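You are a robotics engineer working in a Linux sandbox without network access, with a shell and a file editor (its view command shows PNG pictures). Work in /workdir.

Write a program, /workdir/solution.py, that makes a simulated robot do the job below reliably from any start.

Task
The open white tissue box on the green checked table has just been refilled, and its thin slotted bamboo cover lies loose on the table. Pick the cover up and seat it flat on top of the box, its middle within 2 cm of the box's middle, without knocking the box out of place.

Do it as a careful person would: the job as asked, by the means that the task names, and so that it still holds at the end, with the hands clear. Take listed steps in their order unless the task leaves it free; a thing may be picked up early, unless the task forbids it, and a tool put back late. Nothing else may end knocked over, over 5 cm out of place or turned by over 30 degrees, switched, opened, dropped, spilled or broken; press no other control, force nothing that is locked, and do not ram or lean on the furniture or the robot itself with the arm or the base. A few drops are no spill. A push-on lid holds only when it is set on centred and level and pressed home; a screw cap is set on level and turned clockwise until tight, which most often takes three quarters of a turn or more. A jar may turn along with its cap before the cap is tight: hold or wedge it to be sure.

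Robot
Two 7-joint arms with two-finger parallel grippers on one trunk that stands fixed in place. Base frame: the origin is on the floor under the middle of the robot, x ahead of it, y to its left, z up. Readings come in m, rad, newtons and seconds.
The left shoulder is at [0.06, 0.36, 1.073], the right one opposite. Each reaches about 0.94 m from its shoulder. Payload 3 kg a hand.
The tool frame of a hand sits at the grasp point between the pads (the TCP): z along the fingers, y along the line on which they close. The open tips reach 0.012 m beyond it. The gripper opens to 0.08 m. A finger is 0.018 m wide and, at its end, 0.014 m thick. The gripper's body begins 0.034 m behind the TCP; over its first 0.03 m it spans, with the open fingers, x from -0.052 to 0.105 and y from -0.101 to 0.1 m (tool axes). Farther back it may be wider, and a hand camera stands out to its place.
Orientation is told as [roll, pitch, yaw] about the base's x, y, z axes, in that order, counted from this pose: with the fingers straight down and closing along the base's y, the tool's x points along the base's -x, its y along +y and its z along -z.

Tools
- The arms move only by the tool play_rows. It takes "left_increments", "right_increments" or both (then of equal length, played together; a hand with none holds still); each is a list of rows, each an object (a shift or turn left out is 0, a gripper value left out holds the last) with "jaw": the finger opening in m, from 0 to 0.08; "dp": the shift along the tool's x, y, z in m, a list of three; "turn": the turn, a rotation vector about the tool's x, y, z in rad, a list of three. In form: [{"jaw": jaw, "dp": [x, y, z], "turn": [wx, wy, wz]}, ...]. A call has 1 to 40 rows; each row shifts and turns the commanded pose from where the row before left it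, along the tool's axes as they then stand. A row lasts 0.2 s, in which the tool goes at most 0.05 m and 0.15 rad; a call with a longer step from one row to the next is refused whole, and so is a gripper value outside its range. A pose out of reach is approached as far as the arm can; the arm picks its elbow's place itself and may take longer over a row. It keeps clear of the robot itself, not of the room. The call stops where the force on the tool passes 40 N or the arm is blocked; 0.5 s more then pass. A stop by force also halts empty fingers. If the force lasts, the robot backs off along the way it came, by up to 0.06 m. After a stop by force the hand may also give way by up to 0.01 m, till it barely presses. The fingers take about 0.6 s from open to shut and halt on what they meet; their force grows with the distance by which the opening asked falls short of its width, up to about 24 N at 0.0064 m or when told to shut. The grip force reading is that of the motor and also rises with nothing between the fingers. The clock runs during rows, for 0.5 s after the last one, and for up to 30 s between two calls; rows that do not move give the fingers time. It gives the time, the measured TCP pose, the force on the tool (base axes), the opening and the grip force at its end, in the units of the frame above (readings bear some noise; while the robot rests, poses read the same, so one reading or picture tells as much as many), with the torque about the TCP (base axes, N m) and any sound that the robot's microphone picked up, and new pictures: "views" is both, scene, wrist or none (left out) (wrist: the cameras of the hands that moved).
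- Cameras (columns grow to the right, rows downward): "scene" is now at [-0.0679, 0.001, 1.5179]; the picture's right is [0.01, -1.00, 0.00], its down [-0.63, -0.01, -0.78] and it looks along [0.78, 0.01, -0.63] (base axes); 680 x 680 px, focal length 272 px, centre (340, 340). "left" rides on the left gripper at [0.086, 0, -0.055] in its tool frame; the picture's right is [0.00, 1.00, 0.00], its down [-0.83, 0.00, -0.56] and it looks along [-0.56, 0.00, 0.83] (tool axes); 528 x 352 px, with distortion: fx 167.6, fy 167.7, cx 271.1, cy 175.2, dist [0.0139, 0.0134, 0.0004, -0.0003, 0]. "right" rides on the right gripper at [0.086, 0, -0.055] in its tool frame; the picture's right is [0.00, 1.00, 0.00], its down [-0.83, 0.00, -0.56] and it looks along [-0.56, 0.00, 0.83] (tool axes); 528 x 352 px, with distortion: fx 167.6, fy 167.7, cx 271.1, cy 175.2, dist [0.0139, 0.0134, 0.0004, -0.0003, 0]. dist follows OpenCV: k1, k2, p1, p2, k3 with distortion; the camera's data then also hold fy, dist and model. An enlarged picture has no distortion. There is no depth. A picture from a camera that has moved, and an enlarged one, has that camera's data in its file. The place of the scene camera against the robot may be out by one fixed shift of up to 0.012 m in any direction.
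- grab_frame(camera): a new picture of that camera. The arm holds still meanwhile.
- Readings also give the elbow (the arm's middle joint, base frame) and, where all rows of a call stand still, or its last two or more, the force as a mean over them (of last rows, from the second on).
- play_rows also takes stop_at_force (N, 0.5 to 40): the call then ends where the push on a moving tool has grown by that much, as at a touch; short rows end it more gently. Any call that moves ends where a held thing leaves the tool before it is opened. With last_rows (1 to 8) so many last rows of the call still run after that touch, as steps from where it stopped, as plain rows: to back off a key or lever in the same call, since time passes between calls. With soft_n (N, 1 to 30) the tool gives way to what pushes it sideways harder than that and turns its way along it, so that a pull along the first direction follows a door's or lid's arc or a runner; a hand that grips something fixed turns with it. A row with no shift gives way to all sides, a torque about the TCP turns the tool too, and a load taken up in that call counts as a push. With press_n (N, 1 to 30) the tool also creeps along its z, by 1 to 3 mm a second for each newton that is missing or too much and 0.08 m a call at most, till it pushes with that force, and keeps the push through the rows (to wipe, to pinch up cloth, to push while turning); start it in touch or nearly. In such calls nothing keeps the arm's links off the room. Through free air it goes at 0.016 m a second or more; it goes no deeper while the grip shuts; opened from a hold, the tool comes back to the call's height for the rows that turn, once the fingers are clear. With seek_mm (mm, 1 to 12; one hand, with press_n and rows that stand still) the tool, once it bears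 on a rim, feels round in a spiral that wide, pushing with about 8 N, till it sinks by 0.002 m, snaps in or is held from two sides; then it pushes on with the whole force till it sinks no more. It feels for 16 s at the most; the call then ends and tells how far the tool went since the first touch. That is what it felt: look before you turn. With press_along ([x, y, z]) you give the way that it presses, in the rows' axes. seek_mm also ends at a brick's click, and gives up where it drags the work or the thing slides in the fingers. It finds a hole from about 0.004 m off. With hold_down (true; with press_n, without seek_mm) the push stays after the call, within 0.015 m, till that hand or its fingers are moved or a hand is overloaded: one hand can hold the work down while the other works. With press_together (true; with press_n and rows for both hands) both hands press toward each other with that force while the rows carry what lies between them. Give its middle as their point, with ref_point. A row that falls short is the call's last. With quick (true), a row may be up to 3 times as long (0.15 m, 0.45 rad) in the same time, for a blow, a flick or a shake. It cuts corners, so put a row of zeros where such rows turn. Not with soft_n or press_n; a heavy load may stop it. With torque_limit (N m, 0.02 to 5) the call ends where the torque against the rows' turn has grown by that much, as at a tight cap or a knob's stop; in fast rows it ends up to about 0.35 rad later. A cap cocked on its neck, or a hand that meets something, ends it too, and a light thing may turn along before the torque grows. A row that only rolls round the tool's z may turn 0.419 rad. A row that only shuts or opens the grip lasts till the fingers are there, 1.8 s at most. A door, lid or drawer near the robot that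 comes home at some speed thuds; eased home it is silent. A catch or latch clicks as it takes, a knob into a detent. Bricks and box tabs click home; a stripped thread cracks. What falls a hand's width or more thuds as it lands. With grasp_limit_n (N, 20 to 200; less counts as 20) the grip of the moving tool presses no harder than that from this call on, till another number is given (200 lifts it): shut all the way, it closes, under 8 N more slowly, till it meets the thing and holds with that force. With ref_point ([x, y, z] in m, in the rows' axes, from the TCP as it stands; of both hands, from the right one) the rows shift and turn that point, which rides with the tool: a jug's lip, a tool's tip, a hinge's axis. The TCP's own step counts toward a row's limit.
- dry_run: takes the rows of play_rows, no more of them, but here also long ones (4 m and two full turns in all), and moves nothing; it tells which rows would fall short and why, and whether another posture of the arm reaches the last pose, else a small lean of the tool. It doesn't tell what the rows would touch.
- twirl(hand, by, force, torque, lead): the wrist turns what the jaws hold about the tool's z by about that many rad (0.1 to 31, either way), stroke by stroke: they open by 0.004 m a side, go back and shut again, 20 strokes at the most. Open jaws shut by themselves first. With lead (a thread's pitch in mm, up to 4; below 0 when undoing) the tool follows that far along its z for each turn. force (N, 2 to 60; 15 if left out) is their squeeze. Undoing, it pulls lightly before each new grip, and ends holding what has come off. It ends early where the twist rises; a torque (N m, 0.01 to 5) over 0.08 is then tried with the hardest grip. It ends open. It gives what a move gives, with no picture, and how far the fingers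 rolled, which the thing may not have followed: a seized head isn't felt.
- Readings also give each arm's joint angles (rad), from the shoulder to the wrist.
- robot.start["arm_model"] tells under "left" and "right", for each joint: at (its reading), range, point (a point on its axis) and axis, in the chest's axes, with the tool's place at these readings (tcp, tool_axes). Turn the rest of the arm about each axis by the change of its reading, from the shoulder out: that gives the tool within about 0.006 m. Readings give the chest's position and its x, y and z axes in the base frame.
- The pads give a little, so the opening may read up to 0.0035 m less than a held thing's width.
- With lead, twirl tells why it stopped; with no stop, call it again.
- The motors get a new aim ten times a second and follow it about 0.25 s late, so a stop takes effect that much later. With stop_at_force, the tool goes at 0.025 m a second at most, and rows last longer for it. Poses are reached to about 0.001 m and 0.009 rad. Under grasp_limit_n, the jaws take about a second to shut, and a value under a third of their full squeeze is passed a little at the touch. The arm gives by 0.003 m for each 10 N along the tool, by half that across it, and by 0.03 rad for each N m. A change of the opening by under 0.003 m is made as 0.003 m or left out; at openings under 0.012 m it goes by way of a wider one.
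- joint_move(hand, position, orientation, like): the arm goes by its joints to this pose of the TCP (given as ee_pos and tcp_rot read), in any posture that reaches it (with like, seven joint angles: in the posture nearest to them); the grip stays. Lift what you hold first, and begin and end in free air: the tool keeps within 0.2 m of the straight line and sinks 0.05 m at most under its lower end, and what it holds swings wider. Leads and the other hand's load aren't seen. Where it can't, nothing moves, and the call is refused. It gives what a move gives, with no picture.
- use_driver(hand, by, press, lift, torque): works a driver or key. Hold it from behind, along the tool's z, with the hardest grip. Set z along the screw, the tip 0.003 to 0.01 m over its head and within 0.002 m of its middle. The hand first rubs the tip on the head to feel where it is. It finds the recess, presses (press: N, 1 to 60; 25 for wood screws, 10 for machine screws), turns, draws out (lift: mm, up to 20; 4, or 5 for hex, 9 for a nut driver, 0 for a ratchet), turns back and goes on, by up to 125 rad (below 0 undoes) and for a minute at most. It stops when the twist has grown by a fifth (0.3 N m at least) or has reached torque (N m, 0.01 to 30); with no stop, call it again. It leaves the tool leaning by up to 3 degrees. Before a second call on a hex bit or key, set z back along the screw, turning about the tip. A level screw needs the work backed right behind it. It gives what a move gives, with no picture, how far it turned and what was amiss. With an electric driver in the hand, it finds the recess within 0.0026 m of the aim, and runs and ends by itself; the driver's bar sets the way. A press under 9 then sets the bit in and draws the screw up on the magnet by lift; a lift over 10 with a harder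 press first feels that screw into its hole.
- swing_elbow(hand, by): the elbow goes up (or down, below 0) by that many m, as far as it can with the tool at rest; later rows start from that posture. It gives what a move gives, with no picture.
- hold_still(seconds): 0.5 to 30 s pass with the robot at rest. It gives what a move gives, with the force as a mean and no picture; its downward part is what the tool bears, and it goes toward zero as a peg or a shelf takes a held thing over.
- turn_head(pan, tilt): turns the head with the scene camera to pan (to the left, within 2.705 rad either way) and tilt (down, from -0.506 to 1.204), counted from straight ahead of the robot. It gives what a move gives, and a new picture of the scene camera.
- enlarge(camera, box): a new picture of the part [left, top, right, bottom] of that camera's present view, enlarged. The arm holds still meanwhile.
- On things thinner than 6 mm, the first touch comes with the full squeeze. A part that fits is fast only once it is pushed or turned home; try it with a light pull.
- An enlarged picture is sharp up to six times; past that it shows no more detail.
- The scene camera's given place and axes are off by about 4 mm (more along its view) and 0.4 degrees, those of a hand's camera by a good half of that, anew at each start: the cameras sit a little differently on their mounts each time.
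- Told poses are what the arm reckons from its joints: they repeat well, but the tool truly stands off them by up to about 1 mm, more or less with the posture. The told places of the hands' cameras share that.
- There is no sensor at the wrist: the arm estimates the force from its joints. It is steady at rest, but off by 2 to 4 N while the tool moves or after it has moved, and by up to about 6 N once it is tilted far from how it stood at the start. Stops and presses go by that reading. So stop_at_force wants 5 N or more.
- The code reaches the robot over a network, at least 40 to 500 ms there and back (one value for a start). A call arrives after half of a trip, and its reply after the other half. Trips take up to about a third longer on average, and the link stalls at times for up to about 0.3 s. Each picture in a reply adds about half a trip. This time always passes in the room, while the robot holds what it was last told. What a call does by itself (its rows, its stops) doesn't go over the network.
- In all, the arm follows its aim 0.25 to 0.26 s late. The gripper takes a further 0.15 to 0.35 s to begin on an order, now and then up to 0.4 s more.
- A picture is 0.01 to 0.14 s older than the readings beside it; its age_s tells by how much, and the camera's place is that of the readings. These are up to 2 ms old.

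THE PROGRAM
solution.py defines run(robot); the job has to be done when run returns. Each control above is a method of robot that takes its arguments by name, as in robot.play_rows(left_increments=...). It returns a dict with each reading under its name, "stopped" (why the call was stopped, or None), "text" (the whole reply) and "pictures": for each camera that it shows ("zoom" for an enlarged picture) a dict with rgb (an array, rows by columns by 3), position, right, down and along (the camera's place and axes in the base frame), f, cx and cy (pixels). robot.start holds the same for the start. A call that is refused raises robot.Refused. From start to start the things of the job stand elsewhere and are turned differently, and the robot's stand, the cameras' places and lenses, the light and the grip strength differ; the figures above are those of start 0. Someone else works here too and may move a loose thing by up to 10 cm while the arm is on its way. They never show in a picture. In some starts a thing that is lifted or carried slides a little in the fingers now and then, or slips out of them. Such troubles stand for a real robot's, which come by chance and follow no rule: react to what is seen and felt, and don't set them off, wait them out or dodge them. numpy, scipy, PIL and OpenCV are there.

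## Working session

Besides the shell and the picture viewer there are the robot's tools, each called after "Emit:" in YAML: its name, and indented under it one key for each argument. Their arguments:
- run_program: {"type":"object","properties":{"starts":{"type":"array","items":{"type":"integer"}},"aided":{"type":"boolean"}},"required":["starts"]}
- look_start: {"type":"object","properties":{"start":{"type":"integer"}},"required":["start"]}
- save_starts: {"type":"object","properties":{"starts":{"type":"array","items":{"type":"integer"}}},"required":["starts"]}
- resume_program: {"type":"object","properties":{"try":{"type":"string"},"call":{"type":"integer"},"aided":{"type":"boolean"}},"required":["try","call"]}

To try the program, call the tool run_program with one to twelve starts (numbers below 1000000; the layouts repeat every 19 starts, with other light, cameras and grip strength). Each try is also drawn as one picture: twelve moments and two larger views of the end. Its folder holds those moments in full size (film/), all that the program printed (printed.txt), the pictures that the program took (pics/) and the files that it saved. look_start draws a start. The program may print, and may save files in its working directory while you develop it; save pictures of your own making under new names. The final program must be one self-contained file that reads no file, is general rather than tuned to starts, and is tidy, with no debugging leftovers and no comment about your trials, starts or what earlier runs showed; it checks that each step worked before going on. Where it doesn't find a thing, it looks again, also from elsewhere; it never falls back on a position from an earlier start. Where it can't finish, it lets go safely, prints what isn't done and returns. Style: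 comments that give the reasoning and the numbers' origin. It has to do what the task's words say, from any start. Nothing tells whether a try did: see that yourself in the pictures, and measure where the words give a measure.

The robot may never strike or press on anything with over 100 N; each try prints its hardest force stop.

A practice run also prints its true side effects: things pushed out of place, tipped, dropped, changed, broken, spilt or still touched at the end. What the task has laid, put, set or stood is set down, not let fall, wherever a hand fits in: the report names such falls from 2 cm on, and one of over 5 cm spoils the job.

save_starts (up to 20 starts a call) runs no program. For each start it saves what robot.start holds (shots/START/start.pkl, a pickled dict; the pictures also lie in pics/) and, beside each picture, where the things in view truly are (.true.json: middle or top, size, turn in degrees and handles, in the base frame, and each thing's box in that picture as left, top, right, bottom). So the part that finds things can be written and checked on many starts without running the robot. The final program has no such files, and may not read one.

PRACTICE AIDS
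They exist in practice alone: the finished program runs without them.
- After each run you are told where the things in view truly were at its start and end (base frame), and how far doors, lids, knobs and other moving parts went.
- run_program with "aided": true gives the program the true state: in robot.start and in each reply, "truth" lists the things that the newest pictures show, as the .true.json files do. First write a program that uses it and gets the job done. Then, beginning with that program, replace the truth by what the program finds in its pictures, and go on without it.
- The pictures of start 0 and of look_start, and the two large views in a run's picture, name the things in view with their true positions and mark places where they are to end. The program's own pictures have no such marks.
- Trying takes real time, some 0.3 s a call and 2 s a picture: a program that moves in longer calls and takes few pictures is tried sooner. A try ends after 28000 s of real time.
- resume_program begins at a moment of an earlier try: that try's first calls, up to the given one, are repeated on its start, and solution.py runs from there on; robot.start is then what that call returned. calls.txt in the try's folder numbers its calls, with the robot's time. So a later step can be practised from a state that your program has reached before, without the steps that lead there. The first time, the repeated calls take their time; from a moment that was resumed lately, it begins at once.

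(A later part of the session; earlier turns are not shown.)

```bash
cd /workdir; ls; wc -l src/*.py; cat src/a_head.py src/b_arm.py
```

```text
build.sh
log.txt
my
pics
runs
shots
solution.py
src
start0
  108 src/a_head.py
  205 src/b_arm.py
  428 src/c_see.py
  211 src/d_plan.py
  298 src/e_job.py
   16 src/z_branch.py
   17 src/z_drop.py
   11 src/z_exp.py
   15 src/z_grip.py
    3 src/z_resume.py
    1 src/z_short.py
   41 src/z_spy.py
   44 src/z_truth.py
 1398 total
"""Pick up the slotted bamboo cover and seat it on the open tissue box.

The cover is wider than the gripper opens, so it is taken by one of its two
long rails: one finger in the slot, the other at the outer edge. The box may
stand beyond the reach of an upright hand, so the hand leans along the slot,
which keeps both fingertips level. Where even that falls short, the cover is
set on the rim a little early and slid home with the fingertips. A cover that
no grip reaches is first drawn over the cloth to an easier place.

The job is a loop: look, take one step, look again. The things are found by
fitting their outlines to the pictures, and the job is done only when a fresh
look, with the hands away, shows the cover flat and in the middle of the box.
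Whatever goes amiss on the way ends the step and leads to the next look.

Poses are 4 x 4 matrices in the base frame. The cover and the box have their
origin in the middle of their underside, x along their length and z up.
"""
import functools
import itertools

import cv2
import numpy as np
from scipy import ndimage
from scipy.spatial.transform import Rotation

# Measured in m: the height of the table; length, width and height of the cover, its slot and the box.
TABLE_Z = 0.75
COVER = np.array([0.200, 0.125, 0.008])
SLOT = np.array([0.100, 0.026])
BOX = np.array([0.200, 0.125, 0.125])
RIM_Z = TABLE_Z + BOX[2]
RAIL = (COVER[1] - SLOT[1]) / 2             # the wood beside the slot; that at its ends is as wide
RAIL_MIDDLE = (COVER[1] + SLOT[1]) / 4      # from the cover's middle
END_MIDDLE = (COVER[0] + SLOT[0]) / 4

# The hand, from the robot's description.
TIP = 0.012                 # the fingertips beyond the TCP
FINGER_WIDTH = 0.018
FINGER_THICKNESS = 0.014
# This opening has the inner finger in the middle of the slot, 6 mm from either side.
RAIL_OPENING = RAIL + SLOT[1] - FINGER_THICKNESS
FINGERS_DOWN = np.diag([-1.0, 1.0, -1.0, 1.0])


class Setback(Exception):
    """A step did not work out; the job starts again from a fresh look."""


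# ------------------------------------------------------------------ poses

def pose(position=(0, 0, 0), yaw=0.0, pitch=0.0, roll=0.0):
    result = np.eye(4)
    result[:3, :3] = Rotation.from_euler('xyz', [roll, pitch, yaw]).as_matrix()
    result[:3, 3] = position
    return result


def shifted(poses, offset):
    result = np.array(poses)
    result[..., :3, 3] += offset
    return result


def raised(poses, height):
    return shifted(poses, (0, 0, height))


def placed(poses, points):
    """Points (m, 3) of a body as they lie at one pose or at each of many."""
    return points @ np.swapaxes(poses[..., :3, :3], -1, -2) + poses[..., None, :3, 3]


def unit(vectors):
    return vectors / (np.linalg.norm(vectors, axis=-1, keepdims=True) + 1e-12)


def wrap(angle, period=2 * np.pi):
    return (angle + period / 2) % period - period / 2


def heading(poses):
    """The turn about the vertical, read from the y axis, which leaning leaves level."""
    return np.arctan2(-poses[..., 0, 1], poses[..., 1, 1])


def slope(thing):
    return np.arccos(min(1.0, abs(thing[2, 2])))


def distance(a, b):
    return np.linalg.norm(a[:3, 3] - b[:3, 3])


def misfit(a, b):
    """How far apart two poses of the cover or of the box are: level distance and turn."""
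    return np.linalg.norm((a - b)[:2, 3]), abs(wrap(heading(a) - heading(b), np.pi))


def grid(*axes):
    return np.array(list(itertools.product(*axes)), float)


def block_distance(points, block, size):
    """Distance from points to a solid block that stands at this pose."""
    local = (points - block[:3, 3]) @ block[:3, :3] - (0, 0, size[2] / 2)
    return np.linalg.norm(np.maximum(np.abs(local) - size / 2, 0), axis=-1)


# ------------------------------------------------------------------ the arm

# The hand's outline in tool axes, from the robot's description: body and camera.
HAND_POINTS = np.vstack([grid((-0.052, 0, 0.035), np.linspace(-0.101, 0.101, 7), (-0.034, -0.1)),
                         grid((0.105,), (-0.02, 0.02), (-0.034, -0.075))])
FINGER_POINTS = np.vstack([grid((-0.009, 0.009), (-0.045, 0.045), (TIP,)),
                           grid((-0.011, 0.011), (-0.06, 0.06), (-0.02,))])
CAMERA_PLACE = np.array([0.086, 0, -0.055])
CAMERA_SLANT = np.arcsin(0.56)      # the hand's camera looks this far towards the fingers


class Arm:
    """One arm: its readings, its kinematic model and its moves."""

    def __init__(self, robot, side):
        self.robot, self.side = robot, side
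        model = {key: np.array(value) for key, value in robot.start['arm_model'][side].items()}
        chest = np.eye(4)
        chest[:3, :3] = np.transpose(robot.start['chest axes'])
        chest[:3, 3] = robot.start['chest position']
        self.zero, self.limits = model['at'], model['range']
        self.points = placed(chest, model['point'])
        self.axes = model['axis'] @ chest[:3, :3].T
        self.axes /= np.linalg.norm(self.axes, axis=1, keepdims=True)
        self.tool = pose(model['tcp'])
        self.tool[:3, :3] = model['tool_axes'].T
        self.tool = chest @ self.tool
        self.shoulder, elbow, wrist = self.points[[1, 3, 5]]
        self.length = np.linalg.norm(elbow - self.shoulder) + np.linalg.norm(wrist - elbow)
        # The wrist joint circles the tool's axis, this far behind the TCP and at this radius.
        local = (wrist - self.tool[:3, 3]) @ self.tool[:3, :3]
        self.wrist_back, self.wrist_radius = -local[2], np.hypot(*local[:2])
        self.roll_sense = -np.sign(self.axes[6] @ self.tool[:3, 2])
        self.outward = np.sign(self.shoulder[1])
        self.note(robot.start)

    def note(self, reply):
        roll, pitch, yaw = reply[self.side + '_tcp_rot']
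        self.pose = pose(reply[self.side + '_ee_pos'], yaw, pitch, roll) @ FINGERS_DOWN
        self.joints = np.array(reply[self.side + '_joint angles'])
        self.opening = reply[self.side + '_width']
        return reply

    def forward(self, joints):
        """Tool poses, joint places and joint axes for rows of joint angles."""
        carried = np.tile(np.eye(4), (len(joints), 1, 1))
        points, axes = [], []
        for point, axis, angle in zip(self.points, self.axes, (joints - self.zero).T):
            points.append(placed(carried, point[None])[:, 0])
            axes.append(carried[:, :3, :3] @ axis)
            turn = np.tile(np.eye(4), (len(joints), 1, 1))
            turn[:, :3, :3] = Rotation.from_rotvec(np.outer(angle, axis)).as_matrix()
            turn[:, :3, 3] = point - turn[:, :3, :3] @ point
            carried = carried @ turn
        return carried @ self.tool, np.stack(points, 1), np.stack(axes, 1)

    def bearing(self, points):
        offset = points - self.shoulder
        return np.arctan2(offset[..., 1], offset[..., 0])

    def wrist_roll(self, poses):
        """The last joint's angle at these poses, roughly, on the side where it has room."""
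        def twist(tool):
            behind = tool[..., :3, 3] - self.wrist_back * tool[..., :3, 2]
            return self.roll_sense * (heading(tool) - self.bearing(behind))
        middle = self.limits[6].mean()
        return middle + wrap(self.zero[6] + twist(poses) - twist(self.tool) - middle)

    def swivel(self, start, goal):
        """The turn about the vertical between two poses, the way round that the wrist allows."""
        wanted = self.roll_sense * (self.wrist_roll(goal) - self.wrist_roll(start))
        return wanted + wrap(heading(goal) - heading(start) - wanted)

    def solve(self, poses):
        """Joint angles for many poses, and whether each is reached inside the joints' ranges.

        Like the robot, this goes there by the least joint motion, so it ends
        in nearly the posture that the arm will take.
        """
        joints = np.tile(self.joints, (len(poses), 1))
        joints[:, 6] += self.wrist_roll(poses) - self.wrist_roll(self.pose)
        lever = 0.3     # m: weighs turns against shifts
        for _ in range(45):
            tool, points, axes = self.forward(joints)
            turn = Rotation.from_matrix(poses[:, :3, :3] @ tool[:, :3, :3].swapaxes(1, 2))
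            error = np.hstack([(poses - tool)[:, :3, 3], lever * turn.as_rotvec()])
            size = np.linalg.norm(error, axis=1)
            error *= (0.04 / np.maximum(size, 0.04))[:, None]
            rates = np.concatenate([np.cross(axes, tool[:, None, :3, 3] - points), lever * axes], 2)
            damped = rates.swapaxes(1, 2) @ rates + 2e-4 * np.eye(6)
            joints += (rates @ np.linalg.solve(damped, error[..., None]))[..., 0]
        room = np.minimum(joints - self.limits[:, 0], self.limits[:, 1] - joints).min(1)
        return joints, (size < 0.001) & (room > 0.12)       # 7 degrees from every joint's stop

    def spare_reach(self, poses):
        """How much farther the arm could stretch at these poses."""
        axis = poses[..., :3, 2]
        offset = self.shoulder - poses[..., :3, 3] + self.wrist_back * axis
        along = (offset * axis).sum(-1)
        across = np.linalg.norm(offset - along[..., None] * axis, axis=-1)
        return self.length - np.hypot(along, across - self.wrist_radius)

    def within_reach(self, poses, spare=0.012):
        """The poses, drawn towards the shoulder until the arm has this much to spare."""
        for _ in range(6):
            lack = np.maximum(spare - self.spare_reach(poses), 0)
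            inward = unit((self.shoulder - poses[..., :3, 3]) * (1, 1, 0))
            poses = shifted(poses, lack[..., None] * inward)
        return poses

    def links(self, joints):
        """Balls that enclose the wrist and the forearm: centres (n, m, 3) and radii (m)."""
        tool, points, axes = self.forward(joints)
        wrist, elbow = points[:, 5], points[:, 3]
        back = axes[:, 4] * np.sign(((elbow - wrist) * axes[:, 4]).sum(1, keepdims=True))
        shell = -self.outward * 0.075 * axes[:, 5]      # the forearm's flat side cheek
        balls = [(tool[:, :3, 3] - depth * tool[:, :3, 2], 0.055) for depth in (0.13, 0.19, 0.25)]
        balls += [(wrist, 0.06)] + [(wrist + way * back + shell, 0.055) for way in (0, 0.07, 0.14)]
        balls += [(wrist + way * back, 0.07) for way in (0.18, 0.25, 0.32)] + [(elbow, 0.09)]
        centres, radii = zip(*balls)
        return np.stack(centres, 1), np.array(radii)

    def path(self, start, goal, step):
        """Poses from start to goal, one row apart: at most step (m) and 4 * step (rad).

        A leaning hand reaches less far while it swings round, so the way bends inward there.
        """
        swivel = self.swivel(start, goal)
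        rest = Rotation.from_matrix((pose(yaw=swivel) @ start)[:3, :3].T @ goal[:3, :3]).as_rotvec()
        turn = abs(swivel) + np.linalg.norm(rest)
        spare = min(0.012, self.spare_reach(start), self.spare_reach(goal))
        for count in itertools.count(int(turn / min(4 * step, 0.14)) + 1):
            parts = np.linspace(0, 1, count + 1)
            poses = np.array([pose(yaw=part * swivel) @ start for part in parts])
            poses[:, :3, :3] = poses[:, :3, :3] @ Rotation.from_rotvec(np.outer(parts, rest)).as_matrix()
            poses[:, :3, 3] = start[:3, 3] + np.outer(parts, (goal - start)[:3, 3])
            poses = self.within_reach(poses, spare)
            if np.linalg.norm(np.diff(poses[:, :3, 3], axis=0), axis=1).max() <= step:
                return poses

    def play(self, rows, **options):
        """Returns why the rows were stopped, or None."""
        return self.note(self.robot.play_rows(**{self.side + '_increments': rows}, **options))['stopped']

    def follow(self, goals, step, **options):
        """Go through the goals and come to rest, so that pictures and readings agree.

        Returns why the arm did not get there, or None.
        """
        poses = [self.pose]
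        for goal in goals:
            poses.extend(self.path(poses[-1], goal, step)[1:])
        poses += [poses[-1]] * 2
        for first in range(0, len(poses) - 1, 40):      # a call takes 40 rows
            part = np.array(poses[first:first + 41])
            rows = [{'dp': change[:3, 3].tolist(),
                     'turn': Rotation.from_matrix(change[:3, :3]).as_rotvec().tolist()}
                    for change in np.linalg.inv(part[:-1]) @ part[1:]]
            stopped = self.play(rows, **options)
            if stopped or distance(self.pose, part[-1]) > 0.008:
                return stopped or 'it fell short of its goal'
        return None

    def move(self, *goals, step=0.04):
        trouble = self.follow(goals, step)
        if trouble:
            raise Setback(f'a move of the {self.side} arm ended early ({trouble})')

    def feel(self, goal, force):
        """Go slowly towards the goal, and stop at a touch of this force."""
        self.follow([goal], 0.0025, stop_at_force=force)

    def wipe(self, goal, force):
        """Go level to the goal while pressing down with this force."""
        self.follow([goal], 0.008, press_n=force, press_along=(-self.pose[2, :3]).tolist())

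    def set_jaws(self, opening):
        self.play([{'jaw': float(opening)}])

    def park(self):
        """High in front of its own shoulder, the arm hides nothing from the scene camera."""
        goal = pose(self.shoulder + (0.38, 0.04 * self.outward, 0.06)) @ FINGERS_DOWN
        if distance(self.pose, goal) > 0.01:
            self.move(goal)
        # Over many moves the elbow creeps sideways, which twists the upper arm.
        if abs(self.joints[2]) > 0.25:
            self.note(self.robot.swing_elbow(hand=self.side, by=0.2))

    def view_pose(self, target, height, aside=0.0):
        """A hand pose with the camera this high over the target, looking at it from the robot's side.

        The fingers fill the bottom of the picture, so the target is put 13
        degrees above its middle.
        """
        yaw = self.bearing(target) + aside
        camera = target + (-0.2 * np.cos(yaw), -0.2 * np.sin(yaw), height)
        while True:
            x, y, _ = target - camera
            lean = np.arctan2(np.hypot(x, y), height) - CAMERA_SLANT + np.radians(13)
            tool = pose(yaw=np.arctan2(y, x), pitch=-lean) @ FINGERS_DOWN
            tool[:3, 3] = camera - tool[:3, :3] @ CAMERA_PLACE
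            if self.spare_reach(tool) > 0.02:
                return tool
            camera = camera + 0.02 * unit((self.shoulder - camera) * (1, 1, 0))
```

```bash
cd /workdir; cat src/c_see.py
```

```text
# ------------------------------------------------------------------ pictures

def solid(thing, size, margin=0.0):
    """The cover or the box as a block: pose, low corner and high corner."""
    return thing, size * (-0.5, -0.5, 0) - margin, size * (0.5, 0.5, 1) + margin


def hand_blocks(arm):
    """Blocks that enclose the hand's body and its fingers."""
    half = arm.opening / 2
    blocks = [((-0.052, -0.105, -0.3), (0.033, 0.105, -0.04))]
    for side in (-1, 1):
        for thickness, back, front in ((0.017, -0.012, TIP + 0.002), (0.030, -0.04, -0.008)):
            inner, outer = sorted((side * (half - 0.002), side * (half + thickness)))
            blocks.append(((-0.012, inner, back), (0.012, outer, front)))
    return [(arm.pose, np.array(low), np.array(high)) for low, high in blocks]


class Camera:
    """A camera and how far it sits off its told place: a shift and a turn in its own axes."""

    def __init__(self, name):
        self.name, self.mount = name, np.zeros(6)


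# What a hand's camera is off by on each axis: in all a good 2 mm, more along its view, and 0.2 degrees.
MOUNT_SPREAD = np.array([0.0016, 0.0016, 0.0035, 0.0025, 0.0025, 0.0025])


class View:
    """A picture with its camera, and the colour measures that tell the things apart."""

    def __init__(self, picture, camera, hidden_by=()):
        self.camera = camera
        self.told_position = np.array(picture['position'], float)
        self.told_axes = np.array([picture['right'], picture['down'], picture['along']], float)
        self.focal = np.array([picture['f'], picture.get('fy') or picture['f']])
        # OpenCV counts from the first pixel's middle, the camera's data from its corner.
        self.centre = np.array([picture['cx'], picture['cy']]) - 0.5
        rgb = np.asarray(picture['rgb'], np.float32)
        self.size = np.array(rgb.shape[1::-1])
        self.blind = self.outline_of(hidden_by)
        if picture.get('dist') is not None:
            matrix = np.vstack([np.column_stack([np.diag(self.focal), self.centre]), (0, 0, 1)])
            lens = matrix, np.array(picture['dist'], float)
            rgb = cv2.undistort(rgb, *lens)
            self.blind |= ndimage.binary_dilation(cv2.undistort(np.ones_like(rgb[..., 0]), *lens) < 0.99)
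        rgb = cv2.GaussianBlur(rgb, (0, 0), 0.7)
        # In ratios of the colours the light's strength drops out. The 25 keeps
        # the grain of dark parts down.
        red, green, blue = cv2.split(np.log(rgb + 25))
        orange = red - 0.4 * green - 0.6 * blue
        # The less orange parts of a picture tell its cast. Weighed by its brightness
        # among its neighbours, colour no longer bleeds over an edge into the dark.
        orange -= np.percentile(orange, 30)
        orange *= np.exp(green) / cv2.GaussianBlur(np.exp(green), (0, 0), 4)
        self.measures = {'orange': orange,
                         'white': rgb[..., 2] / np.percentile(rgb[..., 2], 98),
                         'green': 2 * green - red - blue - 2 * np.abs(red - green),
                         'bright': green}

    @property
    def position(self):
        return self.told_position + self.camera.mount[:3] @ self.told_axes

    @property
    def axes(self):
        return Rotation.from_rotvec(self.camera.mount[3:]).as_matrix().T @ self.told_axes

    def project(self, points):
        """Pixels and depths of points; those behind the camera land outside the picture."""
        local = (points - self.position) @ self.axes.T
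        depth = local[..., 2]
        return self.centre + self.focal * local[..., :2] / np.maximum(depth, 1e-6)[..., None], depth

    def read(self, image, points, behind=()):
        """The image's values where these points appear; NaN where they can't be seen."""
        columns, rows = np.moveaxis(self.project(points)[0], -1, 0)
        image = np.where(self.blind, np.nan, image)
        values = ndimage.map_coordinates(image, [rows, columns], np.float32, order=1, cval=np.nan)
        for block in behind:
            values[self.meets(points - self.position, block) < 0.98] = np.nan
        return values

    def blurred(self, image, width, point):
        """The image blurred by what this width (m) measures in it at that point."""
        pixels = width * self.focal[0] / np.linalg.norm(point - self.position)
        return cv2.GaussianBlur(image, (0, 0), pixels)

    def meets(self, rays, block):
        """Where rays from the camera enter a block, in their own lengths; inf for a miss."""
        frame, low, high = block
        origin, rays = (self.position - frame[:3, 3]) @ frame[:3, :3], rays @ frame[:3, :3] + 1e-12
        first, second = (low - origin) / rays, (high - origin) / rays
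        enter, leave = np.minimum(first, second).max(-1), np.maximum(first, second).min(-1)
        return np.where((enter < leave) & (leave > 0), enter, np.inf)

    def outline_of(self, blocks):
        """The mask of the pixels that show these blocks, in squares of four."""
        pixels = np.stack(np.meshgrid(*(np.arange(0, size, 4) + 1.5 for size in self.size)), -1)
        rays = ((pixels - self.centre) / self.focal) @ self.axes[:2] + self.axes[2]
        mask = np.zeros(rays.shape[:2], bool)
        for block in blocks:
            mask |= np.isfinite(self.meets(rays, block))
        return np.kron(mask, np.ones((4, 4), bool))[:self.size[1], :self.size[0]]


# ------------------------------------------------------------------ fitting outlines

class Shape:
    """How the cover or the box looks: its outline, its faces and the colour measure that shows it.

    The contrast is about the least by which the measure drops at the outline,
    in a hazy picture. The radii are those of the upright, upper and lower edges.
    """

    def __init__(self, size, radii, measure, contrast, slot=None):
        self.size, self.slot, self.measure, self.contrast = size, slot, measure, contrast
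        upright, top, bottom = radii
        x, y, z = np.eye(3)
        # An edge: its middle, direction and length, the normals of its two faces, and its radius.
        self.edges = []
        for across, along, i in ((x, y, 0), (y, x, 1)):
            for side, (up, radius) in itertools.product((-1, 1), ((1, top), (-1, bottom))):
                level = (size[2] / 2 + up * (size[2] / 2 - radius)) * z
                self.edges.append((level + side * (size[i] / 2 - radius) * across, along,
                                   size[1 - i] - 2 * upright, side * across, up * z, radius))
                if slot is not None:
                    self.edges.append((level + side * (slot[i] / 2 + radius) * across, along,
                                       slot[1 - i] - 3 * upright, -side * across, up * z, radius))
        # Spots on the faces, in half sizes from the middle: the box's walls, the cover's flat sides.
        if slot is None:
            for a, b in grid((-1, 1), (-1, 1)):
                middle = size / 2 * (a, b, 1) - upright * np.array([a, b, 0])
                self.edges.append((middle, z, size[2] - top - bottom, a * x, b * y, upright))
            spots = np.vstack([grid((-1, 1), (-0.5, 0.5), (-0.5, 0.5)),
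                               grid((-0.6, 0.6), (-1, 1), (-0.5, 0.5))])
        else:
            spots = grid((-0.7, 0, 0.7), (-0.6, 0.6), (-1, 1))
        self.spots, self.normals = (spots + z) * size / 2, np.trunc(spots)

    def faces(self, poses, view):
        """The spots at these poses, and which of them face the camera."""
        sight = (view.position - poses[..., None, :3, 3]) @ poses[..., :3, :3] - self.spots
        return placed(poses, self.spots), (sight * self.normals).sum(-1) > 0

    def outline(self, poses, view, spacing):
        """Edge points at these poses, the way out of the outline there, and which lie on it."""
        rows = [(middle + part * length * along, along, one, other, [radius] * 3)
                for middle, along, length, one, other, radius in self.edges
                for count in [int(length / spacing) + 1]
                for part in (np.arange(count) + 0.5) / count - 0.5]
        middle, along, one, other, radius = np.swapaxes(rows, 0, 1)
        turn = poses[..., :3, :3]
        sight = (view.position - poses[..., None, :3, 3]) @ turn - middle
        on_outline = (sight * one).sum(-1) * (sight * other).sum(-1) < 0
        out = unit(np.cross(along, sight))
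        out *= np.sign((out * (one + other)).sum(-1, keepdims=True))
        points = middle + radius * out
        if self.slot is not None:
            # Seen at a flat angle, the slot shows its far wall and not what lies under it.
            outer = (np.abs(middle[:, :2]) > self.slot / 2 + 0.01).any(-1)
            for level in (0.001, self.size[2] - 0.001):
                passing = points + 0.002 * out + sight * (level - points[..., 2:]) / sight[..., 2:]
                on_outline &= outer | (np.abs(passing[..., :2]) < self.slot / 2).all(-1)
        return placed(poses, points), out @ turn.swapaxes(-1, -2), on_outline


COVER_RIM = np.vstack([grid((-1, 1), (-1, -0.5, 0, 0.5, 1), (1,)),
                       grid(np.linspace(-0.75, 0.75, 7), (-1, 1), (1,))]) * COVER / 2
COVER_SHAPE = Shape(COVER, (0.002, 0.002, 0.002), 'orange', 0.3, SLOT)
BOX_SHAPE = Shape(BOX, (0.012, 0.002, 0.005), 'white', 0.35)


class Freedom:
    """How a fit may move a thing: shifts along and turns about the axes of a pivot fixed to it."""

    def __init__(self, shares, pivot=np.eye(4)):
        # A turn of 0.1 rad moves the outline about as far as a shift of 0.01 m.
        self.scale, self.pivot = np.array(shares) * np.repeat((1, 10), 3), pivot

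    def move(self, poses, steps):
        steps = steps * self.scale
        change = np.tile(np.eye(4), steps.shape[:-1] + (1, 1))
        turns = Rotation.from_rotvec(steps[..., 3:].reshape(-1, 3)).as_matrix()
        change[..., :3, :3] = turns.reshape(steps.shape[:-1] + (3, 3))
        change[..., :3, 3] = steps[..., :3]
        return poses @ self.pivot @ change @ np.linalg.inv(self.pivot)

    def rates(self, thing, points, ways):
        """How far each of a step's six numbers moves the thing's points along these ways."""
        pivot = thing @ self.pivot
        turning = np.cross(points - pivot[:3, 3], ways)
        return np.hstack([ways @ pivot[:3, :3], turning @ pivot[:3, :3]]) * self.scale


LEVEL = Freedom((1, 1, 0, 0, 0, 1))
LOOSE = Freedom((1, 1, 1, 1, 1, 1))
STOOD_UP = pose((0, 0, COVER[1] / 2), roll=np.pi / 2)       # the cover on one of its long edges
UPRIGHT = Freedom((1, 1, 0, 0, 0, 1), np.linalg.inv(STOOD_UP))


def rate(shape, poses, views, slack, behind, with_outline=True):
    """How well each pose explains the pictures: by its faces' colour and its outline's contrast.

    The contrast is read the slack (m) inside and outside of the outline, which
    forgives as much error. What can't be seen speaks neither for nor against a pose.
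    """
    def mean(values, counted):
        scores = np.zeros(counted.shape)
        scores[counted] = np.nan_to_num(np.tanh(values / shape.contrast))
        return scores.sum(1) / np.maximum(counted.sum(1), 1)

    total = np.zeros(len(poses))
    for view in views:
        image = view.blurred(view.measures[shape.measure], 0.4 * slack, np.median(poses[:, :3, 3], 0))
        for part in np.array_split(np.arange(len(poses)), len(poses) // 2000 + 1):
            spots, facing = shape.faces(poses[part], view)
            total[part] += mean(view.read(image, spots[facing], behind) - shape.contrast, facing)
            if with_outline:
                points, out, shown = shape.outline(poses[part], view, 3 * slack + 0.005)
                inside, outside = (view.read(image, (points + way * out)[shown], behind)
                                   for way in (-slack, slack))
                total[part] += mean(inside - outside, shown)
    return total


def search(shape, guesses, views, freedom, behind=(), coarsest=0.012):
    """The best pose near any of the guesses: the fittest are varied by ever smaller steps."""
    chance = np.random.default_rng(0)
    poses = guesses.reshape(-1, 4, 4)
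    poses = poses[np.argsort(-rate(shape, poses, views, coarsest, behind, with_outline=False))[:5000]]
    for slack in np.geomspace(coarsest, 0.0025, 9):
        kept = poses[np.argsort(-rate(shape, poses, views, slack, behind))[:int(5000 * slack)]]
        steps = chance.normal(0, slack / 2, (25, len(kept), 6))
        steps[0] = 0
        poses = freedom.move(kept, steps).reshape(-1, 4, 4)
    return kept[0]


def find_edges(shape, thing, view, window, behind):
    """For each visible point of the outline, the strongest edge within the window (m) of it.

    Returns the points, the ways out of the outline, the gaps to the edges,
    their strengths (0 to 1) and the size of a pixel there.
    """
    points, out, shown = shape.outline(thing, view, 0.003)
    points, out = points[shown], out[shown]
    pixel = np.maximum(view.project(points)[1], 0.01) / view.focal[0]
    # The drop is read over three pixels or a millimetre, whichever is more.
    step = np.maximum(pixel, 0.0003)[:, None]
    parts = np.linspace(-1, 1, 33)
    ways = np.maximum(window, 2.5 * step) * parts
    image = view.measures[shape.measure]
    inside, outside = (view.read(image, points[:, None] + way[..., None] * out[:, None], behind)
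                       for way in (ways - 1.5 * step, ways + 1.5 * step))
    drop = (inside - outside) / shape.contrast
    seen = np.isfinite(drop[:, np.abs(parts) < 0.3]).all(1)
    drop = np.nan_to_num(drop)
    best = np.argmax(drop * (1 - 0.4 * parts ** 2), axis=1)[:, None]
    peak, way = np.take_along_axis(drop, best, 1), np.take_along_axis(ways, best, 1)
    crest = np.maximum(drop - 0.7 * peak, 0) * (np.abs(ways - way) < 2 * step)
    gap = (crest * ways).sum(1) / (crest.sum(1) + 1e-9)
    strength = np.clip(2 * peak[:, 0] - 0.4, 0, 1)
    return [values[seen] for values in (points, out, gap, strength, pixel)]


def refine(shape, thing, views, freedom, behind=(), learn=False):
    """Fit the outline to the edges near it, leaving out what is behind the given blocks.

    Returns the pose and its support: the share of the visible outline that
    lies on an edge. With learn, the mount of the views' camera is fitted too:
    a thing of known size on a known level tells how far off the camera is.
    """
    camera = views[0].camera
    # The unknowns are counted in their usual sizes, 0.01 m for the thing's steps.
    usual = np.concatenate([np.full(6, 0.01), learn * MOUNT_SPREAD])
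    change = np.concatenate([np.zeros(6), camera.mount / MOUNT_SPREAD])
    for window in np.geomspace(0.006, 0.002, 8):
        found = []
        for view in views:
            points, out, *rest = find_edges(shape, thing, view, window, behind)
            rates = [freedom.rates(thing, points, out),
                     -out @ view.axes.T, np.cross(out, points - view.position) @ view.axes.T]
            found.append([np.hstack(rates) * usual] + rest)
        rates, gaps, strength, pixel = map(np.concatenate, zip(*found))
        if strength.sum() < 20:
            return thing, 0.0
        # Neighbouring points err alike, so about 30 of them count as one reading.
        weights = strength / (0.0003 + pixel / 2) ** 2 / 30
        step = np.zeros(12)
        for _ in range(5):
            trusted = rates.T * weights / (1 + ((gaps - rates @ step) / (0.3 * window)) ** 2)
            step = np.linalg.solve(trusted @ rates + np.eye(12), trusted @ gaps - change)
        change += step
        thing = freedom.move(thing, (step * usual)[:6])
        camera.mount = camera.mount + (step * usual)[6:]
    # A sliver proves nothing: at least 90 points, 0.27 m of outline, are asked for.
    return thing, np.sum((strength > 0.3) & (np.abs(gaps) < 0.001 + pixel)) / max(len(gaps), 90)


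def track(shape, guess, views, freedom, behind=()):
    """The pose near a good guess, and its support. A farther one must be clearly better."""
    near = refine(shape, guess, views, freedom, behind)
    far = refine(shape, search(shape, guess, views, freedom, behind, 0.008), views, freedom, behind)
    return far if far[1] > near[1] + 0.02 else near


def workspace(heights):
    """Places all over the space that the arms reach, 15 mm apart."""
    return grid(np.arange(0.3, 1.15, 0.015), np.arange(-0.6, 0.7, 0.015), heights)


def anywhere():
    """Level poses all over the table, 15 degrees apart."""
    places = workspace([TABLE_Z])
    return np.array([shifted(np.tile(pose(yaw=yaw), (len(places), 1, 1)), places)
                     for yaw in np.radians(np.arange(0, 180, 15))])


def around(thing, reach, turns=range(0, 180, 15)):
    """Level poses within reach (m) of this one, 10 mm apart, turned by these degrees."""
    shifts = np.arange(-reach, reach + 0.005, 0.01)
    return LEVEL.move(thing, grid(shifts, shifts, (0,), (0,), (0,), np.radians(turns) / LEVEL.scale[5]))


def aslant(views, box):
    """Poses of any slope above the table, where all the views show the most bamboo."""
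    places = workspace(TABLE_Z + np.arange(0.01, 0.15, 0.015))
    colour = np.nansum([view.read(view.blurred(view.measures['orange'], 0.025, box[:3, 3]), places)
                        for view in views], axis=0)
    chance = np.random.default_rng(0)
    poses = np.tile(np.eye(4), (100000, 1, 1))
    poses[:, :3, :3] = Rotation.from_quat(chance.normal(size=(len(poses), 4))).as_matrix()
    poses[:, :3, 3] = chance.choice(places[np.argsort(-colour)[:200]], len(poses))
    return poses[placed(poses, COVER_RIM)[..., 2].min(1) > TABLE_Z - 0.01]


def find(shape, guesses, views, freedom=LEVEL, behind=()):
    return refine(shape, search(shape, guesses, views, freedom, behind), views, freedom, behind)


def best(*fits):
    return max(fits, key=lambda fit: fit[1])


def find_cover(views, box):
    """The cover's pose and its support: flat on the table or on the rim, else on edge or aslant."""
    behind = [solid(box, BOX, -0.003)]
    level = best(find(COVER_SHAPE, anywhere(), views, LEVEL, behind),
                 find(COVER_SHAPE, around(raised(box, BOX[2]), 0.1), views))
    if level[1] > 0.93 or len(views) < 2:       # one view doesn't tell a slope
        return level
    # A cover that slides off the rim may land on edge, with the box hiding most of it.
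    cover, support = best(track(COVER_SHAPE, level[0], views, LOOSE, behind),
                          find(COVER_SHAPE, around(box, 0.16) @ STOOD_UP, views, UPRIGHT, behind),
                          find(COVER_SHAPE, aslant(views, box), views, LOOSE, behind))
    if cover[2, 2] < 0:
        cover = cover @ pose((0, 0, COVER[2]), roll=np.pi)
    # With more freedom any fit is a little better, so the slope has to show clearly.
    return (cover, support) if support > level[1] + 0.07 and slope(cover) > np.radians(2.5) else level


def find_things(views, guess=None):
    """The box and the cover, each with its support. Either may hide a part of the other."""
    if guess is None:
        guess = search(BOX_SHAPE, anywhere(), views, LEVEL)
    cover, cover_support = find_cover(views, guess)
    behind = [solid(cover, COVER, 0.004)]
    box_fit = best(track(BOX_SHAPE, guess, views, LEVEL, behind),
                   find(BOX_SHAPE, around(guess, 0.07), views, LEVEL, behind))
    return box_fit, (cover, cover_support)


def hull(mask):
    """The convex outline of the mask's largest patch, filled."""
    patches, _ = ndimage.label(ndimage.binary_opening(mask, np.ones((3, 3))))
    patch = np.uint8(patches == np.argmax(np.bincount(patches[patches > 0])))
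    return cv2.fillConvexPoly(patch, cv2.convexHull(cv2.findNonZero(patch)), 1) > 0


class Table:
    """The table's edge and the other things on it: the space in which no camera sees cloth behind."""

    CELL = 0.01
    HEIGHT = 0.19       # the tallest thing on the table is a handbag

    def __init__(self, views, box, cover):
        self.corner = (box + cover)[:3, 3] / 2 * (1, 1, 0) + (-0.6, -0.6, TABLE_Z + self.CELL / 2)
        shape = (120, 120, round(self.HEIGHT / self.CELL))
        cells = self.corner + self.CELL * np.moveaxis(np.indices(shape), 0, -1)
        near = np.minimum(block_distance(cells, box, BOX), block_distance(cells, cover, COVER))
        known = [solid(box, BOX, 0.012), solid(cover, COVER, 0.012)]
        free, top = near < 0.02, block_distance(cells[..., 0, :], box, BOX) < self.CELL / 2
        for view in views:
            entry = np.min([view.meets(cells - view.position, block) for block in known], axis=0)
            # Most of what lies beside the two things is cloth, which tells its looks in this light.
            beside = cells[..., 0, :][np.isinf(entry[..., 0]) & (near[..., 0] < 0.15)]
            cloth = np.ones(shape, bool)
            for measure, leeway in (('green', 0.22), ('bright', 0.8)):
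                image = view.blurred(view.measures[measure], 0.006, cover[:3, 3])
                usual = np.nanpercentile(view.read(image, beside), 65)
                cloth &= view.read(image, cells) > usual - leeway
            free |= np.where(np.isinf(entry), cloth, entry > 1)
            if view.camera.name != 'scene':     # that one sees the hanging cloth as more of the top
                top |= (cloth & np.isinf(entry))[..., 0]
        # Things stand on the table, so they lie within the cloth's outline and are
        # filled from the ground up. Narrow remains are shadows and gleams.
        footprints = ndimage.binary_opening(hull(free[..., 0]) & ~free[..., 0], np.ones((4, 4)))
        filled = np.logical_and.accumulate(~free, axis=2) & footprints[..., None]
        filled = np.pad(filled, ((0, 0), (0, 0), (0, 10)))      # free air above
        self.gaps = ndimage.distance_transform_edt(~filled)
        top = hull(top)[..., None]
        self.depths = ndimage.distance_transform_edt(top) - ndimage.distance_transform_edt(~top)

    def lookup(self, lengths, points):
        index = np.moveaxis((points - self.corner) / self.CELL, -1, 0)
        return ndimage.map_coordinates(lengths, index, order=1, mode='nearest') * self.CELL

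    def clearance(self, points):
        """The distance of points from the other things."""
        return self.lookup(self.gaps, points)

    def margin(self, points):
        """How far points lie inside the table's edge; below 0 outside."""
        return self.lookup(self.depths, points)
```

```bash
cd /workdir; cat src/d_plan.py
```

```text
# ------------------------------------------------------------------ planning

HALF_TURNS = (pose(), pose(yaw=np.pi))      # the cover and the box look the same both ways round
LOW_CARRY_Z = RIM_Z + 0.045     # even a sagging cover clears the rim
HIGH_CARRY_Z = TABLE_Z + Table.HEIGHT + 0.015
HOVER = 0.03            # the cover is brought this high over the rim before it is lowered
DRAG = 0.08             # most of the 0.1 m by which the cover may have been moved
LEAST_ROOM = 0.008      # between the arm and anything else
EDGE_MARGIN = 0.06      # with its middle half its width inside the edge, a cover that falls stays up
LEAST_SPARE = 0.010     # of the arm's length: a fully stretched arm is not exact
# Where the cover may be set down in the box's frame, nearest first. At the
# last of these its middle is still over 25 mm inside the rim.
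SHORTFALLS = np.array(sorted(
    [(x, 0, 0) for x in np.arange(-14, 15) * 0.005] + [(0, y, 0) for y in np.arange(-7, 8) * 0.005 if y],
    key=np.linalg.norm))


def cost_of(plan):
    return plan[0]


def on_rim(cover):
    return abs(cover[2, 3] - RIM_Z) < 0.006 and slope(cover) < np.radians(3)


def steep(cover):
    """On a steeper face than this, a fingertip that presses straight down slides off."""
    return slope(cover) > np.radians(25)


def fingertips_at(point, yaw, lean, edge=FINGER_WIDTH / 2):
    """The tool's pose with an edge of its fingertips at this point; by default the lower one."""
    tool = pose(yaw=yaw, pitch=-lean) @ FINGERS_DOWN
    return shifted(tool, point - tool[:3, :3] @ (edge, 0, TIP))


def grip_pose(x, y, yaw, lean):
    """The tool's pose in the cover's frame, the fingertips' lowest edge level with its underside."""
    tool = pose(yaw=yaw, pitch=-lean) @ FINGERS_DOWN
    return shifted(tool, (x, y, FINGER_WIDTH / 2 * abs(np.sin(lean))) - TIP * tool[:3, 2])


def grip_choices():
    """All grips and what each costs.

    An upright hand at the middle of a rail holds best. A grip on a short end
    is farther from the cover's weight and has less play in the slot, but lets
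    the hand lean the other way. The hand can lean farther with its camera on
    top (below 0). 0.03 m off the middle, a finger is still 7 mm from the slot's end.
    """
    grips, costs = [], []
    for side, lean in grid((-1, 1), np.radians(np.arange(-30, 21, 5))):
        lean_cost = (lean / np.radians(20)) ** 2
        for along in np.arange(-3, 4) * 0.01:
            grips.append(grip_pose(along, side * RAIL_MIDDLE, 0, lean))
            costs.append(lean_cost + (along / 0.03) ** 2)
        grips.append(grip_pose(side * END_MIDDLE, COVER[2] / 2 * np.tan(lean), np.pi / 2, lean))
        costs.append(lean_cost + 2.5)
    return np.array(grips), np.array(costs)


GRIPS, GRIP_COSTS = grip_choices()


class Planner:
    """Chooses grips and strokes that the arm reaches with room to spare."""

    def __init__(self, arm, box, table):
        self.arm, self.box, self.table = arm, box, table

    def clearance(self, points):
        return np.minimum(block_distance(points, self.box, BOX), self.table.clearance(points))

    def room(self, poses):
        """For many tool poses, the arm's least distance from the things; -1 where out of reach."""
        joints, reached = self.arm.solve(poses)
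        centres, radii = self.arm.links(joints)
        points = np.concatenate([centres, placed(poses, HAND_POINTS)], 1)
        radii = np.concatenate([radii, np.zeros(len(HAND_POINTS))])
        room = (self.clearance(points) - radii).min(1)
        # The table's height is known better than the outline of things on it.
        over_table = (points[..., 2] - radii).min(1) - TABLE_Z
        room = np.where(over_table > LEAST_ROOM, room, over_table)
        return np.where(reached & (self.arm.spare_reach(poses) > LEAST_SPARE), room, -1)

    def set_downs(self, grips):
        """For each grip, the best pose of the cover on the rim, the hand's turn being free.

        Returns these poses and their costs, for the cover turned either way.
        """
        places = raised(self.box, BOX[2]) @ np.array([pose(shortfall) for shortfall in SHORTFALLS])
        results = []
        for half_turn in HALF_TURNS:
            seats = places @ half_turn
            tools = seats @ grips[:, None]
            spare = np.minimum(self.arm.spare_reach(tools), self.arm.spare_reach(raised(tools, HOVER)))
            nearest = np.argmax(spare > LEAST_SPARE, axis=1)
            spare = spare[np.arange(len(grips)), nearest]
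            short = np.linalg.norm(SHORTFALLS[nearest], axis=1)
            # A seat that needs a push afterwards costs more than the hand's steepest lean.
            cost = 4 * (short > 0.006) + short / 0.01 + np.maximum(0, 1 - spare / 0.03) ** 2
            usable = (spare > LEAST_SPARE) & (self.room(seats[nearest] @ grips) > LEAST_ROOM / 2)
            results.append((seats[nearest], np.where(usable, cost, np.inf)))
        return results

    def all_set_downs(self):
        return self.set_downs(GRIPS)

    def way(self, start, seat, grip):
        """The cover's poses from the top of its lift out of the start to over its seat."""
        top = raised(start, max(0, LOW_CARRY_Z - start[2, 3]))
        ends = self.arm.within_reach(np.array([top, raised(seat, HOVER)]) @ grip, LEAST_SPARE)
        return self.arm.path(*ends, 0.04) @ np.linalg.inv(grip)

    def transfer(self, cover, tried=()):
        """The cheapest way to take the cover to the box: cost, cover's pose, grip and seat.

        Hand poses near those already tried cost more, so that no failure repeats itself.
        So does a way near the table's edge, where a slip would end on the floor.
        """
        options = []
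        for half_turn in HALF_TURNS:
            picks = cover @ half_turn @ GRIPS
            room = self.room(picks)
            fingers = placed(picks, FINGER_POINTS)
            room[fingers[..., 2].min(1) < TABLE_Z - 0.002] = -1
            if not on_rim(cover):
                room = np.minimum(room, 2 * block_distance(fingers, self.box, BOX).min(1))
            pick_cost = np.where(room > LEAST_ROOM, 8 * np.maximum(0, 1 - room / 0.04) ** 2, np.inf)
            pick_cost += GRIP_COSTS + 0.1 * np.abs(self.arm.swivel(self.arm.pose, picks))
            for earlier in tried:
                pick_cost += 2 * (np.abs(picks - earlier)[:, :3] < (0.3, 0.3, 0.3, 0.02)).all((1, 2))
            for seats, seat_cost in self.all_set_downs:
                cost = pick_cost + seat_cost + 0.3 * np.abs(self.arm.swivel(picks, seats @ GRIPS))
                options += [(cost[i], cover @ half_turn, GRIPS[i], seats[i]) for i in np.argsort(cost)[:20]]
        plan = (np.inf, None, None, None)
        for cost, start, grip, seat in sorted(options, key=cost_of):
            if cost < plan[0]:
                margin = self.table.margin(self.way(start, seat, grip)[:, :3, 3]).min()
                plan = min(plan, (cost + 20 * max(0, 1 - margin / EDGE_MARGIN), start, grip, seat), key=cost_of)
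        return plan

    def seat(self, grip):
        """The best pose on the rim for a cover that is already held so, or None."""
        options = [(cost[0] + 0.3 * abs(self.arm.swivel(self.arm.pose, seats[0] @ grip)), seats[0])
                   for seats, cost in self.set_downs(grip[None])]
        cost, seat = min(options, key=cost_of)
        return seat if np.isfinite(cost) else None

    def stroke(self, cover):
        """Start and end of a fingertip push that slides the cover home along one of the box's axes."""
        offset = (cover - self.box)[:3, 3] @ self.box[:3, :3]
        axis = np.argmax(np.abs(offset[:2]))
        forward = -np.sign(offset[axis]) * self.box[:3, axis]
        yaw = np.arctan2(forward[1], forward[0])
        # The fingertips' front edge meets the cover 3.5 mm over the rim and
        # stops 1 mm short of the box's wall.
        goal = raised(self.box, BOX[2] + 0.0035)[:3, 3] - (BOX[axis] / 2 + 0.001) * forward
        goal += offset[1 - axis] * self.box[:3, 1 - axis]
        for lean in np.radians(np.arange(10, 51, 5)):
            end = fingertips_at(goal, yaw, lean, -FINGER_WIDTH / 2)
            start = shifted(end, -(abs(offset[axis]) + 0.012) * forward)
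            room = self.room(np.array([start, end])).min()
            if self.arm.spare_reach(end) > 0.015 and room > LEAST_ROOM:
                return start, end
        return None

    def fingerholds(self, cover):
        """Poses of the shut fingertips on the cover's rails or, if it is steep, on its top edge."""
        parts = np.linspace(-0.4, 0.4, 5)
        spots = placed(cover, COVER * grid(parts, (-1 / 3, 1 / 3), (1,)))
        yaws = [self.arm.bearing(cover[:3, 3])]
        if steep(cover):
            axis = np.argmax(np.abs(cover[2, :2]))
            up, along = np.sign(cover[2, axis]) * np.eye(3)[axis], np.eye(3)[1 - axis]
            spots = placed(cover, COVER * (up / 2 + np.outer(parts, along) + (0, 0, 0.5)))
            # They overlap only its outer 6 mm, since the box's rim may be right behind.
            out = unit(cover[:3, 2] * (1, 1, 0))
            spots += (FINGER_THICKNESS - 0.002) * out * np.sign(out @ (cover - self.box)[:3, 3])
            yaws = np.arctan2(out[1], out[0]) + np.radians((-90, 90))
        return np.array([fingertips_at(spot, yaw, lean)
                         for spot in spots for yaw in yaws for lean in np.radians((0, 10, 20))])

    def drag(self, cover):
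        """How to draw the cover, under the shut fingertips, to an easier place: cost, start and end."""
        starts = self.fingerholds(cover)
        start_room = self.room(starts)
        outline = placed(cover, COVER_RIM)
        # It is to come no nearer to other things than it is, and to get clear of what it touches.
        least = np.clip(self.clearance(outline).min() - 0.002, 0.001, 0.018)
        plan = (np.inf, None, None)
        for angle in np.radians(np.arange(0, 360, 30)):
            way = DRAG * np.array([np.cos(angle), np.sin(angle), 0])
            swept = np.vstack([outline + part * way for part in (0.3, 0.6, 1)])
            before, after = self.table.margin(cover[:3, 3] + np.outer((0, 1), way))
            if self.clearance(swept).min() < least or after < min(before, EDGE_MARGIN):
                continue
            room = np.minimum(start_room, self.room(shifted(starts, way)))
            if room.max() < LEAST_ROOM:
                continue
            # Held near its front, the cover trails behind instead of swinging round.
            ahead = (starts - cover)[:, :3, 3] @ unit(way)
            start = starts[np.argmax(np.where(room < LEAST_ROOM, -1, ahead + np.minimum(room, 0.04)))]
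            # If one drag is not enough anywhere, the nearest place is the best.
            cost = min(self.transfer(shifted(cover, way))[0], 30)
            cost += 20 * np.linalg.norm(cover[:3, 3] + way - self.arm.shoulder)
            if cost < plan[0]:
                plan = (cost, start, shifted(start, way))
        return plan
```

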